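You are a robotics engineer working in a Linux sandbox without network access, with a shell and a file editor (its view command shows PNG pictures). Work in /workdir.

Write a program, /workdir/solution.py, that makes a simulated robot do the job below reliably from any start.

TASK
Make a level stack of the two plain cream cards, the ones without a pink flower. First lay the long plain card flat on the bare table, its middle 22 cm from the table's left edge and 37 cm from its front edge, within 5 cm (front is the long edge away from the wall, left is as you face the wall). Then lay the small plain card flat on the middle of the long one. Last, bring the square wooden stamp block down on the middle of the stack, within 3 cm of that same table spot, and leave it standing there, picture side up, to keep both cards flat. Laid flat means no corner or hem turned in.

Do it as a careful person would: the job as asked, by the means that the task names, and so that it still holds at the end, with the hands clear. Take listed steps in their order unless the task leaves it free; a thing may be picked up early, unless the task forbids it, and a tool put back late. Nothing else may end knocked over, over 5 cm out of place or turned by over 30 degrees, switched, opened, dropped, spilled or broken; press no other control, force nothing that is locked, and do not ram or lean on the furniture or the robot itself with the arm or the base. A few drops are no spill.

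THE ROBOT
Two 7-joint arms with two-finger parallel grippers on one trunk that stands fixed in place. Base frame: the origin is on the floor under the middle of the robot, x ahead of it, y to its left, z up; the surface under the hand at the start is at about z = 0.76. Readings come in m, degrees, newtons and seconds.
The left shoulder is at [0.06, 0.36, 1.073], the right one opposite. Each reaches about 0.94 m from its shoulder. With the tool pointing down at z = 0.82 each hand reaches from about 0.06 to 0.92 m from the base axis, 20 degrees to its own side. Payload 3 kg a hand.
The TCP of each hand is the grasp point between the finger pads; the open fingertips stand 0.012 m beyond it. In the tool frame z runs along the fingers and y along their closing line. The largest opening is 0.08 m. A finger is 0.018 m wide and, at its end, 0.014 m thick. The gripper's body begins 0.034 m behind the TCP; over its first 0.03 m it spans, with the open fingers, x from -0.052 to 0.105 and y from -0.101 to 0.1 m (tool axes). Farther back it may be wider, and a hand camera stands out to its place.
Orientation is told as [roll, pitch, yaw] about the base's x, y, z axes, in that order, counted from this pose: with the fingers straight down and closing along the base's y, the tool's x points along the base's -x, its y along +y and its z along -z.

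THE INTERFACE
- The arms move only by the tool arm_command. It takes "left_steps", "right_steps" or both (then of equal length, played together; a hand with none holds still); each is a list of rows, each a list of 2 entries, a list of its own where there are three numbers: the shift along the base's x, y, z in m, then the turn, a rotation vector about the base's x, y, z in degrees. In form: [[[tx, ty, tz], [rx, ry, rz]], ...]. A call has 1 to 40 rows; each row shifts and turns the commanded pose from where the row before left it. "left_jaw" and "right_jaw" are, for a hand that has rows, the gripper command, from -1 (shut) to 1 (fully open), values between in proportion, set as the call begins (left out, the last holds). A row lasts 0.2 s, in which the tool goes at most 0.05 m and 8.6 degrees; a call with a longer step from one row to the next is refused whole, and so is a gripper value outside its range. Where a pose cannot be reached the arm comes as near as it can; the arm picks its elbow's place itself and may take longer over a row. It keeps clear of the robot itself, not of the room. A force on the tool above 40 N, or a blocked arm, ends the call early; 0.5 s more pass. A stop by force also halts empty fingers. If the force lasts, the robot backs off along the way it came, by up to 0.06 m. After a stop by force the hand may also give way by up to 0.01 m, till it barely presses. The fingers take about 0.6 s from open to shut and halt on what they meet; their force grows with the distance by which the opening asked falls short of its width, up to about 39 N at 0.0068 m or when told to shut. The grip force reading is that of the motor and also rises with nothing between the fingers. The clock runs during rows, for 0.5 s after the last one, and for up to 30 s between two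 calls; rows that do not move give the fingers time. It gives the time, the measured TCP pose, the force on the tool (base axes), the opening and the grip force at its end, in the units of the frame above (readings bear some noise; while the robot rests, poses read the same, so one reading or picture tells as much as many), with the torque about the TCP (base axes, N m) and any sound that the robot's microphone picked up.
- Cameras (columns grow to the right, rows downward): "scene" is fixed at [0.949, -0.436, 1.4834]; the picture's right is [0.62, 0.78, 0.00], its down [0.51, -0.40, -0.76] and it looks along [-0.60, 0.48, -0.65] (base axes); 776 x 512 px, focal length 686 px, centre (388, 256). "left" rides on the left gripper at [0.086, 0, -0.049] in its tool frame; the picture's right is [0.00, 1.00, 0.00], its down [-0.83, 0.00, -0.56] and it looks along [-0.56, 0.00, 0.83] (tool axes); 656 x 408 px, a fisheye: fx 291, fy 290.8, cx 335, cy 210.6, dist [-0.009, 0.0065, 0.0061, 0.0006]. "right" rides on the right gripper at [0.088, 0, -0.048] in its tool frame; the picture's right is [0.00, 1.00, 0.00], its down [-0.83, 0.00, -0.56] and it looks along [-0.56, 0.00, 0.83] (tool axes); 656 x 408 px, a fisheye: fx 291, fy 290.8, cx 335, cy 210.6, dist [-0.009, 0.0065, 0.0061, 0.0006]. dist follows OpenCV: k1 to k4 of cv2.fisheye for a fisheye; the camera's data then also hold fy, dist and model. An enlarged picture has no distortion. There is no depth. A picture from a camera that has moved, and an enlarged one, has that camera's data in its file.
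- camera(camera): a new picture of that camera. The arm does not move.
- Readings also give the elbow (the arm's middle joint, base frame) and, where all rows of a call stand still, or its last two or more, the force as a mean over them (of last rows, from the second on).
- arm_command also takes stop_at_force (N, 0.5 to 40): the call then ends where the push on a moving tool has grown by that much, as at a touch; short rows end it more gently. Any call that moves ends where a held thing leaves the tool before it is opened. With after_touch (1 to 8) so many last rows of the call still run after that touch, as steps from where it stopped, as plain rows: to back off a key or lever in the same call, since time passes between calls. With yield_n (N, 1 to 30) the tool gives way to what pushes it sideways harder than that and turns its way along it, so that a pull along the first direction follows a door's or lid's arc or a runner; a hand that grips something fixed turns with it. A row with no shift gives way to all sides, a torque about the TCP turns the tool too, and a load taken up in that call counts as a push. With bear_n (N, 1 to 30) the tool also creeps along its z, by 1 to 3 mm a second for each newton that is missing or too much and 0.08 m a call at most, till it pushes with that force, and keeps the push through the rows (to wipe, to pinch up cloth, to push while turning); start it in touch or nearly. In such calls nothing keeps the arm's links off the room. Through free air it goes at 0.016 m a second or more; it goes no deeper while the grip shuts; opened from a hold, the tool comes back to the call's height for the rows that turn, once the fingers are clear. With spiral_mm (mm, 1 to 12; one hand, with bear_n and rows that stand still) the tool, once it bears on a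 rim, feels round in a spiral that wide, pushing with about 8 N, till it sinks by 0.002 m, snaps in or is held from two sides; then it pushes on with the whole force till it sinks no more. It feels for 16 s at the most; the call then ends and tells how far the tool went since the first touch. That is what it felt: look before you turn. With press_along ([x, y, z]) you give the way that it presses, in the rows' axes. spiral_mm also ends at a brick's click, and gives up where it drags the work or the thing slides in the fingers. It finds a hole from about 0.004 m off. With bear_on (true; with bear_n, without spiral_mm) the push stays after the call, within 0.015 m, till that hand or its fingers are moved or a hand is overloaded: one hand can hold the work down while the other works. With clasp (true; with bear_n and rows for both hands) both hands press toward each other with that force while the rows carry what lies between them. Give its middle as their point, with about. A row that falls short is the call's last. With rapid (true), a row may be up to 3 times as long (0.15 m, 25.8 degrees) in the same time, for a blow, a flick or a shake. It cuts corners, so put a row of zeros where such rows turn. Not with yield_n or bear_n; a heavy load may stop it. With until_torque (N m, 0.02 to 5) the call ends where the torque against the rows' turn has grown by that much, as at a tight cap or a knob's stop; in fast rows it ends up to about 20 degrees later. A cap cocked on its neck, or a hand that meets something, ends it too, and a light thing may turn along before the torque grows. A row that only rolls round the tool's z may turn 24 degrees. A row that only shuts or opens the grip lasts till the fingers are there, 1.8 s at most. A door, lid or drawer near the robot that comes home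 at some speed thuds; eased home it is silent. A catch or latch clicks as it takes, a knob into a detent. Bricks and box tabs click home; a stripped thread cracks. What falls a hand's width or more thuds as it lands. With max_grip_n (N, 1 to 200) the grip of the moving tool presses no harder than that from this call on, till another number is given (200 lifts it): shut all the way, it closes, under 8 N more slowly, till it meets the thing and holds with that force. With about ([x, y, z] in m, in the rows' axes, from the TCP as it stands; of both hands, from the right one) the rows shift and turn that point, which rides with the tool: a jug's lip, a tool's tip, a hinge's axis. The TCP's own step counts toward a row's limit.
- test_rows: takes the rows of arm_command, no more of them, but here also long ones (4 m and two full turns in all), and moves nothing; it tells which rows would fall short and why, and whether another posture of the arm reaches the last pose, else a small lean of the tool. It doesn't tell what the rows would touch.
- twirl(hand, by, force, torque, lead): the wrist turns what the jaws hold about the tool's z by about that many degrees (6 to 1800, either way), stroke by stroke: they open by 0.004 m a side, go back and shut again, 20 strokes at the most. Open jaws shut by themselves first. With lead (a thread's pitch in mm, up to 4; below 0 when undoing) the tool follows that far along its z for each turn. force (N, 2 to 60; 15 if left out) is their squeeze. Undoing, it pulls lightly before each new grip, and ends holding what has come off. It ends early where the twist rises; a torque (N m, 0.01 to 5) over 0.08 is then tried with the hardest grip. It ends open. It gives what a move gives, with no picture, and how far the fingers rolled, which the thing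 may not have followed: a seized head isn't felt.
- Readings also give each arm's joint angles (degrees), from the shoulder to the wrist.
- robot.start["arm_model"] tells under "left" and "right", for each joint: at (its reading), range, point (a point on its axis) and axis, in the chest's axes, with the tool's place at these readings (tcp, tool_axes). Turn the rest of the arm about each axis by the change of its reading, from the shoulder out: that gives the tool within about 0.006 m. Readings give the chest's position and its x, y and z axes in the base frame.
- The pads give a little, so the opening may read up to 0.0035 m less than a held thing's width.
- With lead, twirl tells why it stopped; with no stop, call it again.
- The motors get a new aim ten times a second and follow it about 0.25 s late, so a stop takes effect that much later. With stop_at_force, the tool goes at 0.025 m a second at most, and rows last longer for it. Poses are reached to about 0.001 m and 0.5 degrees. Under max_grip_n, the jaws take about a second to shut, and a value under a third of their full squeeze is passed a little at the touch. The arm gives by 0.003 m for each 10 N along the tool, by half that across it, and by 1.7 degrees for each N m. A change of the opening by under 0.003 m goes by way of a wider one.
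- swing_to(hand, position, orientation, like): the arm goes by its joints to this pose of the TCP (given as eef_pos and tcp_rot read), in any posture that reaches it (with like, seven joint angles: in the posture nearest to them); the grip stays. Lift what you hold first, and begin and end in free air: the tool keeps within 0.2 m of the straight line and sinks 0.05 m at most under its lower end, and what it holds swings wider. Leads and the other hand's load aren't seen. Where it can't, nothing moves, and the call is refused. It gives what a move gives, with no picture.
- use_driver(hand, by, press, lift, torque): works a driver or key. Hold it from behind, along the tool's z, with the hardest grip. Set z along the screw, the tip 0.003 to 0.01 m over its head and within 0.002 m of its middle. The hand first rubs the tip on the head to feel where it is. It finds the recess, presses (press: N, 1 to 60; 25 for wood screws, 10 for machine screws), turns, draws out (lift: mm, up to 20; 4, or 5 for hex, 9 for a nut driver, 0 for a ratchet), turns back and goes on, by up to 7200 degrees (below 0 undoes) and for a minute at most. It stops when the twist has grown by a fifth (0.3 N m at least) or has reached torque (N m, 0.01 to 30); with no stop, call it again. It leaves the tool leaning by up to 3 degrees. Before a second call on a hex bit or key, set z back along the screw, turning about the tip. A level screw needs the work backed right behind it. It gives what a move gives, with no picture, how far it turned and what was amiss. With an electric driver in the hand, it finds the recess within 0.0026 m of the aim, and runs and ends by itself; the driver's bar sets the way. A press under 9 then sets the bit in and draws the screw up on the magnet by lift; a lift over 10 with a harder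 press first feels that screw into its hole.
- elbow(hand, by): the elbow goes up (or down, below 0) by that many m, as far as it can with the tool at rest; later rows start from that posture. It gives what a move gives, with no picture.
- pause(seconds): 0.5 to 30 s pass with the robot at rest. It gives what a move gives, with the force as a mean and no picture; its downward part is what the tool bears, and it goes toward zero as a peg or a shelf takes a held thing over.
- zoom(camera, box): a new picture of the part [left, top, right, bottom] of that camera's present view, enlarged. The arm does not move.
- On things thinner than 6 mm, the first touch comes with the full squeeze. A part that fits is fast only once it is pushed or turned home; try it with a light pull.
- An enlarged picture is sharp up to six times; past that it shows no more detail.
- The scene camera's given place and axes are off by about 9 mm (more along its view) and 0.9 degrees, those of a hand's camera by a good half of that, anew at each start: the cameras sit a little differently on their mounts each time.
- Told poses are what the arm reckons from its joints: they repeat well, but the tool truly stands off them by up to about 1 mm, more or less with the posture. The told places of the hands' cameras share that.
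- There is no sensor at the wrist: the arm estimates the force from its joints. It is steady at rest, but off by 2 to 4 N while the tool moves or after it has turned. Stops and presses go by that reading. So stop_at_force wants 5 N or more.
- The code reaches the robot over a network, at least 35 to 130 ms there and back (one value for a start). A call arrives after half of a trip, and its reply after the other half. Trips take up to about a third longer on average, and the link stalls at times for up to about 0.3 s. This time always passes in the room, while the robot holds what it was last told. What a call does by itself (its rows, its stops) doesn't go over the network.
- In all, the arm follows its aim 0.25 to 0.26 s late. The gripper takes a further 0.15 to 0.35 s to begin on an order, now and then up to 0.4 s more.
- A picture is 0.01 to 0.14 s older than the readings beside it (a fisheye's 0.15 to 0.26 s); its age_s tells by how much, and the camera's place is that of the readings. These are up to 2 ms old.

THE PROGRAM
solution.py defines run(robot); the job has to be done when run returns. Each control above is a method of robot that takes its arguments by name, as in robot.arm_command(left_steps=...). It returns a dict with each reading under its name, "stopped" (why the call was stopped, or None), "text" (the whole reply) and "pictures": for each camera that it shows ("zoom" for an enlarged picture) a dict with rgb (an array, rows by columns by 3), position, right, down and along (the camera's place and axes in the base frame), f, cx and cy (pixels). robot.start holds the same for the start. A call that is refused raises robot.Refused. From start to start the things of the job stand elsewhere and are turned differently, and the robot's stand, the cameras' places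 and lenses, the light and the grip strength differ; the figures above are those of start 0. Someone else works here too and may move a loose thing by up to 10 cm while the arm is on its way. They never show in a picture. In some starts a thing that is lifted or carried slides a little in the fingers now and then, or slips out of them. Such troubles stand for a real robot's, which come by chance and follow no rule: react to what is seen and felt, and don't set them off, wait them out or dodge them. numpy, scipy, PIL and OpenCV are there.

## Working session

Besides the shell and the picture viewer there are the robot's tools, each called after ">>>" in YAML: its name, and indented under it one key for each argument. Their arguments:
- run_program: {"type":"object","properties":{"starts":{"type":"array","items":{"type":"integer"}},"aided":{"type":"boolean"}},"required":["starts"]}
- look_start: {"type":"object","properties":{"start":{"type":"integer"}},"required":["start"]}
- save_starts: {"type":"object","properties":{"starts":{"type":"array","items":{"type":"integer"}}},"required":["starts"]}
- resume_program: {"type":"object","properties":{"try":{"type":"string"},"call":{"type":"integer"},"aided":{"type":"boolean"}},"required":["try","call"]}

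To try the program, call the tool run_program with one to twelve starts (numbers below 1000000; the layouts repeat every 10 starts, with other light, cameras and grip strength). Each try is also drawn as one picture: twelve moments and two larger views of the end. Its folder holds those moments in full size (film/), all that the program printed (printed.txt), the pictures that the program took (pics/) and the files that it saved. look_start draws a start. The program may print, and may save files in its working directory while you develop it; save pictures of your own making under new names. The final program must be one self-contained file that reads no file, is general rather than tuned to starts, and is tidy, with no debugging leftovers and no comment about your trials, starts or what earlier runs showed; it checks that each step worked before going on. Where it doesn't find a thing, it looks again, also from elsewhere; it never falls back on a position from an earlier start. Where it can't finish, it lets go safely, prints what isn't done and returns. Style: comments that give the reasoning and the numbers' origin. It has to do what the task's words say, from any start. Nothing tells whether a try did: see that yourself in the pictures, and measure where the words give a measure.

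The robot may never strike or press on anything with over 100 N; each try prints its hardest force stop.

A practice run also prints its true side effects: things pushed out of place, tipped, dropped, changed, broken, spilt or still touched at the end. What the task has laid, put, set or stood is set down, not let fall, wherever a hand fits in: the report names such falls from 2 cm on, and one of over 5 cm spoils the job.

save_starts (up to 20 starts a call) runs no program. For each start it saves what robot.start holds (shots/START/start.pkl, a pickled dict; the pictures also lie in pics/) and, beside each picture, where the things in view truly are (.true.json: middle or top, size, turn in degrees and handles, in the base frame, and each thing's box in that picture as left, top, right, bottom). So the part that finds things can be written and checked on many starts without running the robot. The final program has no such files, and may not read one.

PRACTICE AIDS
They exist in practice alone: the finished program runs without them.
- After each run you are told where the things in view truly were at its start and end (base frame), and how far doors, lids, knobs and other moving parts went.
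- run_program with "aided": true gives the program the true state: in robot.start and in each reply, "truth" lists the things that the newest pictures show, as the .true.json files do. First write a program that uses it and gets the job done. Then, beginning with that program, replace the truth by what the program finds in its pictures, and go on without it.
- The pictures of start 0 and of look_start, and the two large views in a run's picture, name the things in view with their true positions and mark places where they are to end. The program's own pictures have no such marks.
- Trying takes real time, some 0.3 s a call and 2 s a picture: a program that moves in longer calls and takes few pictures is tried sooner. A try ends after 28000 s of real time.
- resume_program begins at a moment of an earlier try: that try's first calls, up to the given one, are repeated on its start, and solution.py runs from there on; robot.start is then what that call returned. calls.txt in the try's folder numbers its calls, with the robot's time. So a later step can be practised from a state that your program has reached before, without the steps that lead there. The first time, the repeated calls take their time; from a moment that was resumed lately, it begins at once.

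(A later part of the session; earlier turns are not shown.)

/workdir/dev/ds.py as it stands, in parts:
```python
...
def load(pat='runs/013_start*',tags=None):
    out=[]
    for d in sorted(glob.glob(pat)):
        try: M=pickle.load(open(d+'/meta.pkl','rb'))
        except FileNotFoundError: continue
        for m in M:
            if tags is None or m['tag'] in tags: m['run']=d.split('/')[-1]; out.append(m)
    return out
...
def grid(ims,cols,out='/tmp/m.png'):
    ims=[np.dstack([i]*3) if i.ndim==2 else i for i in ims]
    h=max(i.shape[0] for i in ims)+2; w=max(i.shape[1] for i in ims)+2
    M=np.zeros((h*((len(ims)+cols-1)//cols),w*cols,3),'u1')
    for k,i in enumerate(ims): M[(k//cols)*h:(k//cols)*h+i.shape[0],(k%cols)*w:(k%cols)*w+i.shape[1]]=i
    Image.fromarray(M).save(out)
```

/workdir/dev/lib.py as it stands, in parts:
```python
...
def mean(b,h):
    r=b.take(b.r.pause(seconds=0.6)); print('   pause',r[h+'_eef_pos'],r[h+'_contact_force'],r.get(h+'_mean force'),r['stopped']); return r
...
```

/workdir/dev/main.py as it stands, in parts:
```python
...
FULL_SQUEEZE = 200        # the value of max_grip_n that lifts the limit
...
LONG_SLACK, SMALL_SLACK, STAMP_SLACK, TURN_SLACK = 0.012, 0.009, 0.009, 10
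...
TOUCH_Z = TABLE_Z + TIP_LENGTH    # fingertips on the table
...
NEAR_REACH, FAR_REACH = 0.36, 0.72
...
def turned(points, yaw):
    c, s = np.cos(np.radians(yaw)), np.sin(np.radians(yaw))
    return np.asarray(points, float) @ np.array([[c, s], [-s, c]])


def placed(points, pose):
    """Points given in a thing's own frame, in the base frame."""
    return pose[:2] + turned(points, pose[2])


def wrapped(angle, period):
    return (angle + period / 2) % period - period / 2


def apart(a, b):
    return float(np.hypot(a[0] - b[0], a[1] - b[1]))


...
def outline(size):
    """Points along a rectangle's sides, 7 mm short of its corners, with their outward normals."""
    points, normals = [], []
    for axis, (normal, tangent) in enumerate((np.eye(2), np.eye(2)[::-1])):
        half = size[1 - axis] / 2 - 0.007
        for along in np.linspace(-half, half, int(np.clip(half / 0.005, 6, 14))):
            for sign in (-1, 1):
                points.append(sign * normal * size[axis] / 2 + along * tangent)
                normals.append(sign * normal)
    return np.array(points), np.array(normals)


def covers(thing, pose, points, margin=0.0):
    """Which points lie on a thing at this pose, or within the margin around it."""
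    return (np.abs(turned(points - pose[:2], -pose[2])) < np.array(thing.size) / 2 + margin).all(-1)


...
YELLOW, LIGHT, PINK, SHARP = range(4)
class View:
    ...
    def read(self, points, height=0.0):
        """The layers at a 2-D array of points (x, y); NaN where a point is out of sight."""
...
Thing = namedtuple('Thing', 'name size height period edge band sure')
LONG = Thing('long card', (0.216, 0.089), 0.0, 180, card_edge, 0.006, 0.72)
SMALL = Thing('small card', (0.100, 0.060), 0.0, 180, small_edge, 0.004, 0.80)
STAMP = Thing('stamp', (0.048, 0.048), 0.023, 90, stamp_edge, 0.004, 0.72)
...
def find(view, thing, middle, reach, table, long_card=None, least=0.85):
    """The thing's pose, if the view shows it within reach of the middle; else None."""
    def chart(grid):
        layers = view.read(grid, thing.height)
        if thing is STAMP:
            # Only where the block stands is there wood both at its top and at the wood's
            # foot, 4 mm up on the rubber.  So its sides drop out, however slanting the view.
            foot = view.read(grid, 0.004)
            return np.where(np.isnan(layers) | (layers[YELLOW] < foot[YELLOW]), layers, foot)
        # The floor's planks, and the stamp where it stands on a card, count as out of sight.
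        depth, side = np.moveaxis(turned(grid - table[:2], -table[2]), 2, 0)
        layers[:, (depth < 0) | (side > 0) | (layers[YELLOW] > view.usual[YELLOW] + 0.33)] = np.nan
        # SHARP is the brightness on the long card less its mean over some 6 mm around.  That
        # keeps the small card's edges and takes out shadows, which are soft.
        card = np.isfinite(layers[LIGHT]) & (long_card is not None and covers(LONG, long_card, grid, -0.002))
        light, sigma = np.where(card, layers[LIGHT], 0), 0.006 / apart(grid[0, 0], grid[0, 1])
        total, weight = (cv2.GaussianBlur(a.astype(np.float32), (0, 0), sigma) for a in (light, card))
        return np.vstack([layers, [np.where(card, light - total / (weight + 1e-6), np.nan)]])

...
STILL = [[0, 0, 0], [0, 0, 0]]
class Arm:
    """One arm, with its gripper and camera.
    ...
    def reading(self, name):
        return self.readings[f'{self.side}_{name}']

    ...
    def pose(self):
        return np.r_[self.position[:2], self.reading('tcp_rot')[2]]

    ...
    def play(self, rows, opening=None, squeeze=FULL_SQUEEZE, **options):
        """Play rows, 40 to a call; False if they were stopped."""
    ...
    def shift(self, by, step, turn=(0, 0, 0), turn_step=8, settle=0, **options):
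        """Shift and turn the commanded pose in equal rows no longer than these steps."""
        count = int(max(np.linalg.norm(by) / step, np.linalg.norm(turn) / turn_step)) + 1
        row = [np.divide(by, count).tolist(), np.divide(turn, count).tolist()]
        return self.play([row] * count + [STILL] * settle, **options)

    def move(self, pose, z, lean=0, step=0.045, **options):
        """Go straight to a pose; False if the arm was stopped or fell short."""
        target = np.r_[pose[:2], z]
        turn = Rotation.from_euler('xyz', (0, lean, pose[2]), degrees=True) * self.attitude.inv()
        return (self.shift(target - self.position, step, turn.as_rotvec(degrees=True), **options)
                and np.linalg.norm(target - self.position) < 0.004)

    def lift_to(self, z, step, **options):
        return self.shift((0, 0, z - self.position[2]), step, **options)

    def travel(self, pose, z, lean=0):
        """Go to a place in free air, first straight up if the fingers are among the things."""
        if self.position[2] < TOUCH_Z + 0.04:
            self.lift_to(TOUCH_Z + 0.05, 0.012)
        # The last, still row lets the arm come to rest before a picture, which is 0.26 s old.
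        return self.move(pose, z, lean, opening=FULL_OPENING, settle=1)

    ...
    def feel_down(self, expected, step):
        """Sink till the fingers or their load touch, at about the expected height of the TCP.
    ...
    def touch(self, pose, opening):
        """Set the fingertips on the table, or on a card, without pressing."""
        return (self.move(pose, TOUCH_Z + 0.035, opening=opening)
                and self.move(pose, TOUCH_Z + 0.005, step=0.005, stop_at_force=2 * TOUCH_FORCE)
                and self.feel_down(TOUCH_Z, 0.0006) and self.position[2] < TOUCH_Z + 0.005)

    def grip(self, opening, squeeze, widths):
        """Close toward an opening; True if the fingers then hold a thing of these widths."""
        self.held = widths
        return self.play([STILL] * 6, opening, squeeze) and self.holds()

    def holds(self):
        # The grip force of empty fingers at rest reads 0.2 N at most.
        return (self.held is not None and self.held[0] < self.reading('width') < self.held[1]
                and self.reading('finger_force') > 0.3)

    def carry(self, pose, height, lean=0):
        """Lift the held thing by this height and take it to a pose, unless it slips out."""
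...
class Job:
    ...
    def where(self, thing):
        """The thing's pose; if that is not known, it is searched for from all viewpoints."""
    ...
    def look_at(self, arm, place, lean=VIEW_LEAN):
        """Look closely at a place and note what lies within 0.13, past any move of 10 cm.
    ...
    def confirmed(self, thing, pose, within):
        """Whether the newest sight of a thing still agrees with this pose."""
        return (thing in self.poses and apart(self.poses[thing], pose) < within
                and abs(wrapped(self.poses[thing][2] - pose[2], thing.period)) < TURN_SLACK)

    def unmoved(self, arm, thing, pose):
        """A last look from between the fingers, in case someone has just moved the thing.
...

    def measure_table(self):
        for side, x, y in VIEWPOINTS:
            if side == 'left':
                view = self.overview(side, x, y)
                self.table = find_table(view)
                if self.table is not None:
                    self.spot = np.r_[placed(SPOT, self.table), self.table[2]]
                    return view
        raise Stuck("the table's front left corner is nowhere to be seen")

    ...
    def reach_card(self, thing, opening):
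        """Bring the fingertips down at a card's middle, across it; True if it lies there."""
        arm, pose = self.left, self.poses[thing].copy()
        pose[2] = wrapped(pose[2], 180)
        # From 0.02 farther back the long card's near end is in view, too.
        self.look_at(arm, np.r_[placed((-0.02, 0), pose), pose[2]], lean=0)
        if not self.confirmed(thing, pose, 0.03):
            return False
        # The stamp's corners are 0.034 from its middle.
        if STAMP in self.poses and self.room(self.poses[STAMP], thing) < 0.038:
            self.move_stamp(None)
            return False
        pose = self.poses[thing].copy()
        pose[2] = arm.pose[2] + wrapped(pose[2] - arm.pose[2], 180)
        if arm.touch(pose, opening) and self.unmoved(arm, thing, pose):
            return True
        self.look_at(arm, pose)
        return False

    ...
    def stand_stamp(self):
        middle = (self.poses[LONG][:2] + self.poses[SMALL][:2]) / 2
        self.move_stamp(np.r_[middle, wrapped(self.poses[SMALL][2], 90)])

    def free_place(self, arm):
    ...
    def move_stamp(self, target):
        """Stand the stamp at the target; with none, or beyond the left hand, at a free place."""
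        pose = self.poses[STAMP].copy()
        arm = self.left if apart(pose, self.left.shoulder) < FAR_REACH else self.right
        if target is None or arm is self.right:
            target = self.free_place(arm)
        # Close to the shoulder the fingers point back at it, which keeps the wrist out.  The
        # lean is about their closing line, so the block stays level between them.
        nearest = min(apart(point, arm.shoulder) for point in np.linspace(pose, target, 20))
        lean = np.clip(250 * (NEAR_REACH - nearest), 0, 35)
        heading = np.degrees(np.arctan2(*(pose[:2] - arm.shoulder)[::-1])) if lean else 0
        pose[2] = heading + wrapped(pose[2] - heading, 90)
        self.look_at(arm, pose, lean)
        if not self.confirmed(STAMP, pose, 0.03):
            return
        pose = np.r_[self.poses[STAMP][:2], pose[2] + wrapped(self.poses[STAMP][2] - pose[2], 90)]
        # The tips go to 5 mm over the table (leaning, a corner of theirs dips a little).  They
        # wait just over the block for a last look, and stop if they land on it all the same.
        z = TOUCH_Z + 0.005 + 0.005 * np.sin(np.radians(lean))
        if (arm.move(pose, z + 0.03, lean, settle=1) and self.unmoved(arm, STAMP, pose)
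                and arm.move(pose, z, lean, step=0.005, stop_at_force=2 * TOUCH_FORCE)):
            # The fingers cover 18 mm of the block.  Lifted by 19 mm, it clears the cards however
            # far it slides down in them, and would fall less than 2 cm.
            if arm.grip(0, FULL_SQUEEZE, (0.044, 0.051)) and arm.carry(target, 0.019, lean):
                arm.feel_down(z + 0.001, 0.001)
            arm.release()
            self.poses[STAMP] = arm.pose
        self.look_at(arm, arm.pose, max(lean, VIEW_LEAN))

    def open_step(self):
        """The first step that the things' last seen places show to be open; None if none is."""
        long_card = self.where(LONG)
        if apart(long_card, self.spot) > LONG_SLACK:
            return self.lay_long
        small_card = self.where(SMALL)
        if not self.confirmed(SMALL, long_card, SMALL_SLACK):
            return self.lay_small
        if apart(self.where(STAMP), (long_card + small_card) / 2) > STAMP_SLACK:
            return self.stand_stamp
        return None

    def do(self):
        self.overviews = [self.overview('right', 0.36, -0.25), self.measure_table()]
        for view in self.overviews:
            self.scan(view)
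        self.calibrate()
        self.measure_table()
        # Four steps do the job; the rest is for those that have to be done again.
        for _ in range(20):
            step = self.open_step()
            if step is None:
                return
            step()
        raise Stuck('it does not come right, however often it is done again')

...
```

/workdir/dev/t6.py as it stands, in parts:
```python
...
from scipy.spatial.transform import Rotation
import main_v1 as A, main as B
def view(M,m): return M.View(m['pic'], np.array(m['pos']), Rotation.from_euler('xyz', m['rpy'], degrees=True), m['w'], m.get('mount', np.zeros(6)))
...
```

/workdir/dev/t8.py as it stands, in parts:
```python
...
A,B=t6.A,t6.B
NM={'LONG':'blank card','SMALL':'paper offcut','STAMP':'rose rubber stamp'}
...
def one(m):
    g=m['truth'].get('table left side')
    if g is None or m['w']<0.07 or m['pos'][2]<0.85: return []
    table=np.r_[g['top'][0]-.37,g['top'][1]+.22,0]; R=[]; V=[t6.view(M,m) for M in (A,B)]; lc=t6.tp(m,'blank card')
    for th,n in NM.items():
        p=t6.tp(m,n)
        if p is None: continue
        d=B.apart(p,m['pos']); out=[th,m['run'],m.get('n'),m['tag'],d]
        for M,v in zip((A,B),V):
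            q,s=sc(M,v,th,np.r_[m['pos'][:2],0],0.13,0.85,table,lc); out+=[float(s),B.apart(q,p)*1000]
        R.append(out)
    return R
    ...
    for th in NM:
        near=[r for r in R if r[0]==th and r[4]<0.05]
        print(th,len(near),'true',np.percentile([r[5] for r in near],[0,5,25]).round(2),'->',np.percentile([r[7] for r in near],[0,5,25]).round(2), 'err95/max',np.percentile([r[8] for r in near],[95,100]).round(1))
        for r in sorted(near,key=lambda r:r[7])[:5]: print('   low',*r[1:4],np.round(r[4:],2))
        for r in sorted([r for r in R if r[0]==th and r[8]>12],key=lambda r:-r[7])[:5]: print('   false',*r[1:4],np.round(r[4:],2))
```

```bash
cd /workdir && cp dev/main.py dev/main_v1.py && python - <<'E'
s=open('dev/main.py').read()
def R(a,b):
    global s
    assert s.count(a)==1,(s.count(a),a); s=s.replace(a,b)
R('''    """Points along a rectangle's sides, 7 mm short of its corners, with their outward normals."""''',
  '''    """Nine points on each side of a rectangle, 7 mm short of its corners, and their outward normals."""''')
R("np.linspace(-half, half, int(np.clip(half / 0.005, 6, 14)))","np.linspace(-half, half, 9)")
R("""        return self.play([STILL] * 6, opening, squeeze) and self.holds()
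""","""        # A slow closing can be cut short by a stop, so the fingers get a second call to settle.
        self.play([STILL] * 2, opening, squeeze)
        self.play([STILL] * 3)
        return self.holds()
""")
R("""            # The fingers cover 18 mm of the block.  Lifted by 19 mm, it clears the cards however
            # far it slides down in them, and would fall less than 2 cm.
            if arm.grip(0, FULL_SQUEEZE, (0.044, 0.051)) and arm.carry(target, 0.019, lean):
""","""            # The fingers cover 18 mm of the block.  Lifted by 10 mm more, it clears the cards
            # however far it slides down in them.  If it slips out, it falls only that much, too
            # little to turn over, and the closing fingers pass above it.
            if arm.grip(0, FULL_SQUEEZE, (0.044, 0.051)) and arm.carry(target, 0.028, lean):
""")
R("""        if not self.confirmed(thing, pose, 0.03):
            return False
        # The stamp's""","""        if not self.confirmed(thing, pose, 0.03) or self.in_place(thing):
            return False
        # The stamp's""")
R('''    def open_step(self):
        """The first step that the things' last seen places show to be open; None if none is."""
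        long_card = self.where(LONG)
        if apart(long_card, self.spot) > LONG_SLACK:
            return self.lay_long
        small_card = self.where(SMALL)
        if not self.confirmed(SMALL, long_card, SMALL_SLACK):
            return self.lay_small
        if apart(self.where(STAMP), (long_card + small_card) / 2) > STAMP_SLACK:
            return self.stand_stamp
        return None
''','''    def open_step(self):
        """The first step that the things' last seen places show to be open; None if none is."""
        for thing, step in ((LONG, self.lay_long), (SMALL, self.lay_small), (STAMP, self.stand_stamp)):
            self.where(thing)
            if not self.in_place(thing):
                return step
        return None
''')
R('''    def measure_table(self):
''','''    def in_place(self, thing):
        """Whether the thing, and all that belongs under it, was last seen where it is to end."""
        if thing not in self.poses:
            return False
        if thing is LONG:
            return apart(self.poses[LONG], self.spot) < LONG_SLACK
        if thing is SMALL:
            return self.in_place(LONG) and self.confirmed(SMALL, self.poses[LONG], SMALL_SLACK)
        return self.in_place(SMALL) and apart(self.poses[STAMP], self.stack()) < STAMP_SLACK

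    def stack(self):
        """The pose of the stack's middle."""
        return np.r_[(self.poses[LONG][:2] + self.poses[SMALL][:2]) / 2, wrapped(self.poses[SMALL][2], 90)]

    def measure_table(self):
''')
R('''        middle = (self.poses[LONG][:2] + self.poses[SMALL][:2]) / 2
        self.move_stamp(np.r_[middle, wrapped(self.poses[SMALL][2], 90)])
''','''        self.move_stamp(self.stack())
''')
open('dev/main.py','w').write(s)
E
time python dev/t8.py 'runs/01[67]_start*' 'runs/020_start*'
```

```text
LONG 93 true [0.76 0.99 1.  ] -> [0.72 0.95 1.  ] err95/max [10.  11.1]
   low 020_start20 9 calibrate [0.02 0.76 4.87 0.72 4.33]
   low 020_start20 19 lay_long [0.02 0.84 2.74 0.78 2.41]
   low 020_start23 13 calibrate [0.02 0.9  6.76 0.83 6.62]
   low 020_start20 7 calibrate [0.04 0.92 4.73 0.92 4.61]
   low 016_start19 9 calibrate [0.03 0.98 6.7  0.92 6.55]
   false 020_start23 119 move_stamp [ 0.17  0.68 46.1   0.59 75.3 ]
   false 017_start12 2  [2.3000e-01 4.9000e-01 2.3864e+02 5.8000e-01 2.3695e+02]
   false 020_start22 2  [2.3000e-01 4.9000e-01 2.4042e+02 5.8000e-01 2.3913e+02]
   false 020_start13 28 lay_small [4.0000e-01 4.9000e-01 4.5154e+02 5.6000e-01 4.4956e+02]
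   false 020_start23 105 move_stamp [ 0.17  0.62 86.52  0.56 88.09]
SMALL 28 true [0.88 0.98 1.  ] -> [0.82 0.98 1.  ] err95/max [3.3 7.1]
   low 020_start23 131 lay_small [0.03 0.88 3.79 0.82 3.72]
   low 017_start15 40 lay_small [0.   1.   1.73 0.97 1.5 ]
   low 016_start10 28 lay_small [0.02 1.   1.21 1.   1.16]
   low 016_start19 28 lay_small [0.02 1.   1.24 1.   1.28]
   low 017_start11 28 lay_small [0.02 1.   0.69 1.   0.65]
   false 017_start18 13 calibrate [  0.16   0.71 149.49   0.75 149.58]
   false 020_start23 7 calibrate [1.5000e-01 7.1000e-01 1.9650e+02 7.5000e-01 1.9659e+02]
   false 020_start23 13 calibrate [1.6000e-01 7.1000e-01 1.6402e+02 7.5000e-01 1.6414e+02]
   false 020_start24 13 calibrate [1.5000e-01 7.1000e-01 1.9269e+02 7.5000e-01 1.9259e+02]
   false 016_start19 9 calibrate [1.8000e-01 6.8000e-01 1.9436e+02 7.2000e-01 1.9442e+02]
STAMP 61 true [0.88 0.91 1.  ] -> [0.85 0.89 1.  ] err95/max [7.1 9.4]
   low 017_start18 61 move_stamp [0.   0.88 1.52 0.85 1.34]
   low 020_start23 131 lay_small [0.   0.88 3.44 0.85 3.45]
   low 020_start13 57 move_stamp [0.   0.9  1.11 0.88 1.15]
   low 020_start23 64 move_stamp [0.   0.91 2.06 0.89 2.28]
   low 017_start16 68 move_stamp [0.   0.96 0.54 0.94 0.67]
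   false 017_start16 5 measure_table [6.3000e-01 5.2000e-01 6.1829e+02 5.5000e-01 6.1843e+02]
   false 020_start16 15 measure_table [6.3000e-01 5.0000e-01 6.3999e+02 5.0000e-01 6.4017e+02]
   false 020_start21 5 measure_table [4.4000e-01 4.4000e-01 4.7022e+02 4.9000e-01 4.7050e+02]
   false 020_start21 15 measure_table [4.5000e-01 4.5000e-01 4.7291e+02 4.9000e-01 4.7312e+02]
   false 017_start11 15 measure_table [4.4000e-01 4.4000e-01 4.7464e+02 4.6000e-01 4.7459e+02]
real	2m33.104s
user	4m34.724s
sys	0m2.188s
```

```bash
cd /workdir && python - <<'E'
s=open('dev/main.py').read()
def R(a,b):
    global s
    assert s.count(a)==1,(s.count(a),a); s=s.replace(a,b)
R("""        # SHARP is the brightness on the long card less its mean over some 6 mm around.  That
        # keeps the small card's edges and takes out shadows, which are soft.
        card = np.isfinite(layers[LIGHT]) & (long_card is not None and covers(LONG, long_card, grid, -0.002))
""","""        card = np.zeros(grid.shape[:2], bool)
        if thing is SMALL and long_card is not None:
            # So does the long card's rim, as its end is nearly as wide as the small card is long.
            card = covers(LONG, long_card, grid, -0.002) & np.isfinite(layers[LIGHT])
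            layers[:, covers(LONG, long_card, grid, 0.003) & ~card] = np.nan
        # SHARP is the brightness on the long card less its mean over some 6 mm around.  That
        # keeps the small card's edges and takes out shadows, which are soft.
""")
R("180, card_edge, 0.006, 0.72)","180, card_edge, 0.006, 0.68)")
open('dev/main.py','w').write(s)
E
sed -i 's/import main_v1 as A, main as B/import main_v1 as A, main as B/' dev/t6.py; sed -i "s/for M,v in zip((A,B),V):/for M,v in zip((A,B),V) if len(sys.argv)>9 else [(B,V[1])]:/; s/out+=\[float(s),B.apart(q,p)\*1000\]/out+=[float(s),B.apart(q,p)*1000]*2/" dev/t8.py; sed -i 's/np.round(r\[4:\],2))/[round(x,2) for x in r[4:7]])/' dev/t8.py; time python dev/t8.py 'runs/01[67]_start*' 'runs/020_start*' | grep -A10 '^SMALL'
```

```text
SMALL 28 true [0.85 0.98 1.  ] -> [0.85 0.98 1.  ] err95/max [2.8 7.1]
   low 020_start23 131 lay_small [0.03, 0.85, 2.9]
   low 017_start15 40 lay_small [0.0, 0.97, 1.5]
   low 016_start10 28 lay_small [0.02, 1.0, 1.16]
   low 016_start19 28 lay_small [0.02, 1.0, 1.28]
   low 017_start11 28 lay_small [0.02, 1.0, 0.65]
   false 020_start23 13 calibrate [0.16, 0.82, 192.76]
   false 016_start19 13 calibrate [0.16, 0.75, 199.05]
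   false 020_start24 13 calibrate [0.15, 0.71, 193.09]
   false 017_start18 13 calibrate [0.16, 0.7, 148.92]
   false 017_start11 9 calibrate [0.17, 0.69, 186.03]
real	1m7.341s
user	2m8.154s
sys	0m2.045s
```

```bash
cd /workdir && sed -n '/def room/,/def stand_stamp/p' dev/main.py
```

```text
    def room(self, point, thing):
        """How far a point is from all that a card, and the fingers on it, sweep on its way."""
        start = self.poses[thing]
        end = np.r_[self.spot[:2], start[2] + wrapped(self.spot[2] - start[2], 180)]
        fingers = (0.018, FULL_OPENING + 2 * 0.014)
        return min(clearance(point, corners(size), start, end) for size in (thing.size, fingers))

    def reach_card(self, thing, opening):
        """Bring the fingertips down at a card's middle, across it; True if it lies there."""
        arm, pose = self.left, self.poses[thing].copy()
        pose[2] = wrapped(pose[2], 180)
        # From 0.02 farther back the long card's near end is in view, too.
        self.look_at(arm, np.r_[placed((-0.02, 0), pose), pose[2]], lean=0)
        if not self.confirmed(thing, pose, 0.03) or self.in_place(thing):
            return False
        # The stamp's corners are 0.034 from its middle.
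        if STAMP in self.poses and self.room(self.poses[STAMP], thing) < 0.038:
            self.move_stamp(None)
            return False
        pose = self.poses[thing].copy()
        pose[2] = arm.pose[2] + wrapped(pose[2] - arm.pose[2], 180)
        if arm.touch(pose, opening) and self.unmoved(arm, thing, pose):
            return True
        self.look_at(arm, pose)
        return False

    def lay_long(self):
        arm = self.left
        # At 0.05 the tips are well on the card, and far enough apart to steer it.
        if not self.reach_card(LONG, 0.05):
            return
        # 2 mm deeper, the arm's give makes about 6 N: the pads then drag the card along.
        turn = wrapped(self.spot[2] - arm.pose[2], 180)
        if arm.shift((0, 0, -0.002), 0.0003):
            arm.shift(np.r_[self.spot[:2] - arm.pose[:2], 0], 0.009, (0, 0, turn), turn_step=2)
        self.poses[LONG] = arm.pose
        self.look_at(arm, arm.pose)

    def lay_small(self):
        arm, target = self.left, self.poses[LONG].copy()
        if not self.reach_card(SMALL, 0.076):
            return
        # The fingers meet the edges at 0.062, and the card dents from about 2 N on.  So they
        # close with 1 N, and no farther than a little past that, in case they ride over an
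        # edge.  As a grip can leave the card narrower, each further one may go 3 mm farther.
        narrowest = max(0.06 - 0.003 * self.card_grips, 0.049)
        self.card_grips += 1
        floor = arm.position[2]
        target[2] = wrapped(target[2], 180)
        # Carried 12 mm high, it clears the long card and has no way to fall.  It is let go
        # 1.5 mm over the long card, which lies 1 mm high, so that the tips don't drag that.
        if arm.grip(narrowest, 1, (0.047, 0.064)) and arm.carry(target, 0.012):
            arm.lift_to(floor + 0.0025, 0.003)
        arm.release()
        self.poses[SMALL] = arm.pose
        self.look_at(arm, arm.pose)

    def stand_stamp(self):
```

```bash
cd /workdir && python - <<'E'
s=open('dev/t8.py').read()
s=s.replace("    for th,n in NM.items():\n","    if lc is not None:\n        q=B.find(V[1],B.LONG,lc,0.02,table)\n        lc=lc if q is None else q\n    for th,n in NM.items():\n        if th!='SMALL' and 'ALL' not in __import__('os').environ: continue\n")
s=s.replace("        near=[r for r in R if r[0]==th and r[4]<0.05]\n","        near=[r for r in R if r[0]==th and r[4]<0.05]\n        if not near: continue\n")
open('dev/t8.py','w').write(s)
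E
time python dev/t8.py 'runs/01[67]_start*' 'runs/020_start*'
```

```text
SMALL 28 true [0.85 0.98 1.  ] -> [0.85 0.98 1.  ] err95/max [3.  7.1]
   low 020_start23 131 lay_small [0.03, 0.85, 3.25]
   low 017_start15 40 lay_small [0.0, 0.97, 1.5]
   low 016_start10 28 lay_small [0.02, 1.0, 1.16]
   low 016_start19 28 lay_small [0.02, 1.0, 1.28]
   low 017_start11 28 lay_small [0.02, 1.0, 0.65]
   false 017_start18 13 calibrate [0.16, 0.72, 149.0]
   false 017_start14 65 move_stamp [0.42, 0.67, 411.14]
   false 020_start23 105 move_stamp [0.17, 0.67, 146.97]
   false 017_start17 7 calibrate [0.15, 0.66, 171.99]
   false 017_start14 68 move_stamp [0.42, 0.65, 413.43]
real	0m49.456s
user	1m33.502s
sys	0m1.523s
```

```bash
cd /workdir && python - <<'E'
s=open('dev/main.py').read()
def R(a,b):
    global s
    assert s.count(a)==1,(s.count(a),a); s=s.replace(a,b)
i=s.index('    def in_place(self, thing):'); j=s.index('    def stack(self):')
s=s[:i]+'''    def next_thing(self):
        """The first thing that was not last seen where it is to end; None if all were."""
        if LONG not in self.poses or apart(self.poses[LONG], self.spot) > LONG_SLACK:
            return LONG
        if not self.confirmed(SMALL, self.poses[LONG], SMALL_SLACK):
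            return SMALL
        if STAMP not in self.poses or apart(self.poses[STAMP], self.stack()) > STAMP_SLACK:
            return STAMP
        return None

'''+s[j:]
i=s.index('    def open_step(self):'); j=s.index('    def do(self):')
s=s[:i]+s[j:]
R("""        # Four steps do the job; the rest is for those that have to be done again.
        for _ in range(20):
            step = self.open_step()
            if step is None:
                return
            step()
""","""        steps = {LONG: self.lay_long, SMALL: self.lay_small, STAMP: lambda: self.move_stamp(self.stack())}
        # Four rounds do the job; the rest are for steps that have to be done again.
        for _ in range(30):
            thing = self.next_thing()
            if thing is None:
                return
            if thing in self.poses:
                steps[thing]()
            else:
                self.where(thing)
""")
R('''    def stand_stamp(self):
        self.move_stamp(self.stack())

''','')
R("or self.in_place(thing):","or self.next_thing() is not thing:")
R('''    def reach_card(self, thing, opening):
        """Bring the fingertips down at a card's middle, across it; True if it lies there."""
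''','''    def reach_card(self, thing, opening, along=0.0):
        """Bring the fingertips down across a card, this far along from its middle; True if it lies there."""
''')
R("""        if arm.touch(pose, opening) and self.unmoved(arm, thing, pose):
""","""        if arm.touch(np.r_[placed((along, 0), pose), pose[2]], opening) and self.unmoved(arm, thing, pose):
""")
R("""        # At 0.05 the tips are well on the card, and far enough apart to steer it.
        if not self.reach_card(LONG, 0.05):
            return
        # 2 mm deeper, the arm's give makes about 6 N: the pads then drag the card along.
        turn = wrapped(self.spot[2] - arm.pose[2], 180)
        if arm.shift((0, 0, -0.002), 0.0003):
            arm.shift(np.r_[self.spot[:2] - arm.pose[:2], 0], 0.009, (0, 0, turn), turn_step=2)
        self.poses[LONG] = arm.pose
        self.look_at(arm, arm.pose)
""","""        # A folded arm presses unevenly, so near its shoulder the far half of the card is used.
        along = np.clip(2 * (NEAR_REACH + 0.02 - apart(self.poses[LONG], arm.shoulder)), 0, 0.06)
        # At 0.05 the tips are well on the card, and far enough apart to steer it.
        if not self.reach_card(LONG, 0.05, along):
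            return
        # 2 mm deeper, the arm's give makes about 6 N: the pads then drag the card along.
        if arm.shift((0, 0, -0.002), 0.0003):
            arm.shift(np.r_[placed((along, 0), self.spot) - arm.pose[:2], 0], 0.009,
                      (0, 0, self.spot[2] - arm.pose[2]), turn_step=2)
        self.poses[LONG] = np.r_[placed((-along, 0), arm.pose), arm.pose[2]]
        self.look_at(arm, self.poses[LONG])
""")
R("""        arm, target = self.left, self.poses[LONG].copy()
        if not self.reach_card(SMALL, 0.076):
            return
""","""        arm = self.left
        if not self.reach_card(SMALL, 0.076):
            return
""")
R("""        target[2] = wrapped(target[2], 180)
""","""        target = np.r_[self.poses[LONG][:2], wrapped(self.poses[LONG][2], 180)]
""")
open('dev/main.py','w').write(s)
E
cat > dev/sc_small.py <<'E'

def scenario(P):
    offs = [(-0.02, -0.045, 0), (0.02, -0.012, 0), (-0.04, -0.07, -4), (0, 0, 30), (-0.05, -0.025, 0)]
    c0 = Arm.carry
    def carry(self, pose, height, lean=0):
        if height < 0.02 and offs:
            o = offs.pop(0); print('!! forced offset', o); pose = pose + o; P.job.card_grips = 0
        return c0(self, pose, height, lean)
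    Arm.carry = carry
E
cat dev/main.py dev/harness.py dev/sc_small.py > solution.py
```

```text
(no output)
```

>>> run_program:
  starts: [25,28]
  aided: true

```text
start 25: the program ran to its end; ended at 319 s after 212 calls; force stops 0; side effects: none; picture: runs/021_start25/film.png
truly, at the start (base frame, m): blank card middle [0.42, 0.08, 0.76], its own corners [[0.311, 0.12, 0.76], [0.314, 0.032, 0.76], [0.529, 0.039, 0.76], [0.526, 0.128, 0.76]], 100% lying open; table left side top [0.63, 0.23, 0.76], turned -90.0 degrees; paper offcut middle [0.4, -0.08, 0.76], its own corners [[0.354, -0.044, 0.76], [0.347, -0.104, 0.76], [0.446, -0.116, 0.76], [0.453, -0.056, 0.76]], 100% lying open; rose rubber stamp middle [0.287, -0.27, 0.771], turned 0.0 degrees; porcelain palette middle [0.729, -0.216, 0.771], turned -55.0 degrees; white lamp head middle [0.846, 0.084, 1.188], turned to -0.0 degrees (shut 0.0, open 35.0); cutting mat middle [0.751, -0.3, 0.761], turned -90.0 degrees; stamped flower card middle [0.693, -0.372, 0.763], its own corners [[0.585, -0.328, 0.763], [0.586, -0.417, 0.763], [0.802, -0.415, 0.763], [0.801, -0.327, 0.763]], 100% lying open; green ink pad lid middle [0.812, 0.29, 0.774], turned -94.0 degrees; pink ink pad lid middle [0.812, 0.195, 0.774], turned -87.0 degrees; green ink pad middle [0.812, 0.29, 0.767], turned -94.0 degrees; pink ink pad middle [0.812, 0.195, 0.767], turned -87.0 degrees; blue ink pad lid middle [0.812, 0.385, 0.774], turned -88.0 degrees; blue ink pad middle [0.812, 0.385, 0.767], turned -88.0 degrees; water brush head middle [0.768, -0.421, 0.77], turned -178.0 degrees
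truly, at the end (base frame, m): blank card middle [0.628, 0.219, 0.76], its own corners [[0.516, 0.25, 0.76], [0.526, 0.162, 0.76], [0.741, 0.188, 0.76], [0.73, 0.276, 0.76]], 100% lying open; table left side top [0.63, 0.23, 0.76], turned -90.0 degrees; paper offcut middle [0.626, 0.218, 0.761], its own corners [[0.572, 0.241, 0.761], [0.58, 0.182, 0.761], [0.679, 0.195, 0.761], [0.671, 0.254, 0.761]], 100% lying open; rose rubber stamp middle [0.625, 0.219, 0.773], turned 7.0 degrees
truly, parts that move: white lamp head turns from 0 (shut) to 35 (open) degrees: -0 at the start, -0 to -0 on the way, -0 at the end

start 28: the program ran to its end; ended at 544 s after 358 calls; force stops 0; side effects: none; picture: runs/021_start28/film.png
truly, at the start (base frame, m): blank card middle [0.37, 0.13, 0.76], its own corners [[0.261, 0.17, 0.76], [0.264, 0.082, 0.76], [0.479, 0.089, 0.76], [0.476, 0.178, 0.76]], 100% lying open; table left side top [0.58, 0.28, 0.76], turned -90.0 degrees; paper offcut middle [0.35, -0.03, 0.76], its own corners [[0.304, 0.006, 0.76], [0.297, -0.054, 0.76], [0.396, -0.066, 0.76], [0.403, -0.006, 0.76]], 100% lying open; rose rubber stamp middle [0.232, -0.219, 0.771], turned -10.0 degrees; white lamp head middle [0.796, 0.134, 1.188], turned to -0.0 degrees (shut 0.0, open 35.0); porcelain palette middle [0.679, -0.166, 0.771], turned -55.0 degrees; cutting mat middle [0.701, -0.25, 0.761], turned -90.0 degrees; pink ink pad lid middle [0.762, 0.245, 0.774], turned -87.0 degrees; green ink pad lid middle [0.762, 0.34, 0.774], turned -94.0 degrees; pink ink pad middle [0.762, 0.245, 0.767], turned -87.0 degrees; green ink pad middle [0.762, 0.34, 0.767], turned -94.0 degrees; stamped flower card middle [0.643, -0.322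, 0.763], its own corners [[0.535, -0.278, 0.763], [0.536, -0.367, 0.763], [0.752, -0.365, 0.763], [0.751, -0.277, 0.763]], 100% lying open; blue ink pad lid middle [0.762, 0.435, 0.774], turned -88.0 degrees; blue ink pad middle [0.762, 0.435, 0.767], turned -88.0 degrees
truly, at the end (base frame, m): blank card middle [0.582, 0.272, 0.76], its own corners [[0.474, 0.318, 0.76], [0.473, 0.23, 0.76], [0.689, 0.226, 0.76], [0.69, 0.314, 0.76]], 100% lying open; table left side top [0.58, 0.28, 0.76], turned -90.0 degrees; paper offcut middle [0.533, 0.184, 0.76], its own corners [[0.482, 0.211, 0.76], [0.486, 0.151, 0.76], [0.584, 0.157, 0.76], [0.58, 0.217, 0.76]], 100% lying open; rose rubber stamp middle [0.232, -0.219, 0.771], turned -10.0 degrees; water brush middle [0.721, -0.441, 0.77], turned -178.0 degrees; stamped flower card middle [0.643, -0.322, 0.763], its own corners [[0.535, -0.278, 0.763], [0.536, -0.367, 0.763], [0.752, -0.365, 0.763], [0.751, -0.277, 0.763]], 100% lying open
truly, parts that move: white lamp head turns from 0 (shut) to 35 (open) degrees: -0 at the start, -0 to -0 on the way, -0 at the end
```

```bash
cd /workdir; cat > dev/small.py <<'E'
import sys,re,pickle,numpy as np
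sys.path.insert(0,'dev'); import t5
d=sys.argv[1]; M={m['n']:m for m in pickle.load(open(d+'/meta.pkl','rb'))}
L=open(d+'/log.txt').read().splitlines(); out=''; ins=False; k=0
for l in L:
    if l.startswith('STEP'):
        if out: print(out)
        out=l[5:15]; ins='lay_small' in l; k=0; first=True
    elif l.startswith('!!'): out+=' '+l[10:]
    elif 'MISS' in l or 'BAD' in l: out+=' ['+' '.join(l.split()[1:3]+l.split()[5:6]+l.split()[-1:])+']'
    elif ins and 'camera' in l and first:
        m=M[int(l.split()[0][1:])]; a,b=t5.tp(m,'blank card'),t5.tp(m,'paper offcut'); first=False
        if a is not None and b is not None: out+=f" rel={np.r_[t5.M.turned(b[:2]-a[:2],-a[2])*1000,b[2]-a[2]].round().astype(int).tolist()} long={a.round(3).tolist()}"
    elif ins and 'changed by' in l: out+=' z='+re.search(r'p=\[.*?, .*?, (.*?)\]',l).group(1); k=3
    elif ins and k and l.startswith('  #') and 'camera' not in l: k-=1; out+=' '+'/'.join(re.search(r'w=(\S+) g=(\S+)',l).groups())+('S' if 'left the tool' in l else '')
print(out)
E
python dev/small.py runs/021_start25; python dev/small.py runs/021_start28 | cut -c1-170 | head -24
```

```text
measure_ta
calibrate
measure_ta
lay_long
lay_small rel=[-229, -309, -7] long=[0.629, 0.23, 0.133] z=0.773 0.0613/1.1 0.0613/1.4 offset (-0.02, -0.045, 0) 0.0613/1.3
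lay_small rel=[-22, -45, 1] long=[0.629, 0.23, 0.133] z=0.7738 0.0613/0.7 0.0613/1.1 offset (0.02, -0.012, 0) 0.0613/0.6
lay_small rel=[21, -9, 0] long=[0.628, 0.226, 1.063] z=0.7743 z=0.7742 0.0594/0.0 0.0605/0.0 0.0798/0.0
lay_small rel=[22, -13, -1] long=[0.626, 0.219, 0.0] z=0.774 z=0.774 0.0571/0.0S 0.0571/0.0 0.0801/0.0
lay_small rel=[21, -14, -3] long=[0.628, 0.23, 3.18] z=0.774 z=0.774 0.0577/1.7 0.058/0.8 offset (-0.04, -0.07, -4) 0.0554/2.4S
lay_small rel=[21, -10, -1] long=[0.628, 0.226, 2.518] z=0.774 z=0.774 0.0596/0.2 0.0596/0.0 0.0798/0.1
lay_small rel=[22, -7, -2] long=[0.628, 0.222, 1.724] z=0.7742 z=0.7742 0.0613/0.0 0.0591/1.6 offset (0, 0, 30) 0.0591/2.3
lay_small rel=[2, -5, 29] long=[0.628, 0.229, 2.121] z=0.7743 z=0.7744 0.0605/0.1 0.0605/0.0 0.0795/0.0
lay_small rel=[3, -6, 31] long=[0.627, 0.231, 2.126] z=0.7741 z=0.7741 0.0574/2.1 0.0574/1.6 offset (-0.05, -0.025, 0) 0.0571/1.8
lay_small rel=[-53, -21, 0] long=[0.629, 0.228, 2.126] z=0.7743 z=0.7743 0.0605/0.0 0.0605/0.1 0.0801/0.0
lay_small rel=[-52, -19, 1] long=[0.629, 0.228, 2.126] z=0.7741 z=0.7742 0.0571/0.1 0.0571/0.0 0.0801/0.0
lay_small rel=[-52, -20, -2] long=[0.627, 0.22, 5.842] z=0.774 z=0.774 0.056/2.0 0.056/1.8 0.056/1.6
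move_stamp
withdraw
measure_ta
calibrate
measure_ta
lay_long
lay_small rel=[-227, -311, -6] long=[0.581, 0.278, -0.796] z=0.7723 0.0585/2.2S 0.0589/0.7 offset (-0.02, -0.045, 0) 0.0589/0.0
lay_small rel=[-227, -311, -6] long=[0.581, 0.278, -0.796] z=0.7723 0.0608/0.0 0.0608/0.1 0.0798/0.1
lay_small rel=[-227, -311, -6] long=[0.581, 0.278, -0.796] z=0.7722 0.0566/0.5 0.0604/0.0 0.0802/0.0
lay_small rel=[-227, -311, -6] long=[0.581, 0.278, -0.796] z=0.7721 0.0536/1.5 0.0532/1.4 offset (0.02, -0.012, 0) 0.0532/0.1
lay_small rel=[-227, -311, -7] long=[0.581, 0.278, -0.796] z=0.7722 0.06/0.0 0.06/0.1 0.0798/0.1
lay_small rel=[-227, -311, -7] long=[0.581, 0.278, -0.796] z=0.7724 0.057/0.1 0.057/0.0 0.0802/0.0
lay_small rel=[-227, -311, -7] long=[0.581, 0.278, -0.796] z=0.7719 0.0524/1.3 0.0536/0.0 0.0794/0.1
lay_small rel=[-227, -311, -7] long=[0.581, 0.278, -0.796] z=0.7719 0.0521/1.1 0.0521/2.0 offset (-0.04, -0.07, -4) 0.0521/1.6
lay_small rel=[-39, -72, -2] long=[0.581, 0.278, -0.796] z=0.7731 0.0604/0.0 0.0604/0.1 0.0802/0.1
lay_small rel=[-40, -68, -3] long=[0.581, 0.275, -0.928] z=0.7731 0.06/0.0 0.0547/0.1 0.0802/0.0
lay_small rel=[-40, -63, -3] long=[0.58, 0.272, 0.398] z=0.7732 0.0524/0.2 0.0517/0.1 0.0794/0.1
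lay_long
lay_small rel=[-41, -58, -5] long=[0.58, 0.266, 1.993] z=0.7733 0.0502/0.0 0.0502/0.1 0.0802/0.2
lay_long
lay_small rel=[-41, -57, -4] long=[0.581, 0.276, -0.265] z=0.7732 0.0479/0.1 0.049/0.0 0.0802/0.0
lay_small rel=[-41, -62, -3] long=[0.582, 0.279, -2.121] z=0.773 0.0486/0.2 0.0486/0.3 0.0794/0.0
lay_small rel=[-42, -75, -5] long=[0.581, 0.276, -0.265] z=0.773 0.0475/0.0 0.0494/0.2 0.0794/0.0
lay_small rel=[-46, -86, -2] long=[0.581, 0.274, -0.398] z=0.7729 0.0486/0.3 0.0486/0.1 0.0798/0.0
lay_small rel=[-43, -79, 1] long=[0.58, 0.268, 0.0] z=0.7731 0.0498/0.1 0.0498/0.0 0.0794/0.0
lay_small rel=[-43, -77, 0] long=[0.579, 0.266, 0.265] z=0.7734 0.0486/0.0 0.0486/0.0 0.0794/0.1
```

```bash
cd /workdir && cat > dev/e21.py <<'E'

def run(robot):
    a = Arm(robot, 'left'); t = [x for x in robot.start['truth'] if x['name'] == 'paper offcut'][0]
    c = np.array(t['own_corners']); e = c[2]-c[1]+c[3]-c[0]; p0 = np.r_[c.mean(0)[:2], np.degrees(np.arctan2(e[1], e[0]))]
    a.travel(p0, TOUCH_Z+0.04); out = []; k = 0
    wg = lambda: f"{a.reading('width')*1000:.1f}/{a.reading('finger_force')}" + ('S' if a.readings['stopped'] else '')
    for dx in (0.0, -0.036, 0.036):
        p = np.r_[placed((dx, 0), p0), p0[2]]
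        for rep in range(7):
            name, pre, w, sq = TRIALS[k % len(TRIALS)]; k += 1
            a.move(p, TOUCH_Z+0.004, opening=pre, step=0.01, settle=2); a.feel_down(TOUCH_Z, 0.0006); t0 = a.readings['t']
            a.play([STILL], w, sq); s = wg(); dt = a.readings['t']-t0
            a.play([STILL]*4); s += ' '+wg(); end = a.reading('width')
            out.append(f'{name} dx={dx} {dt:.1f}s {s}')
            a.play([STILL]*2, pre); a.lift_to(TOUCH_Z+0.004, 0.003)
            if end < 0.0585: break
    open('log.txt', 'w').write('\n'.join(out)+'\n')
E
(cat dev/main.py dev/e21.py; echo "TRIALS=[('shut',.076,0,1),('deep',.076,.05,1)]") > solution.py
```

```text
(no output)
```

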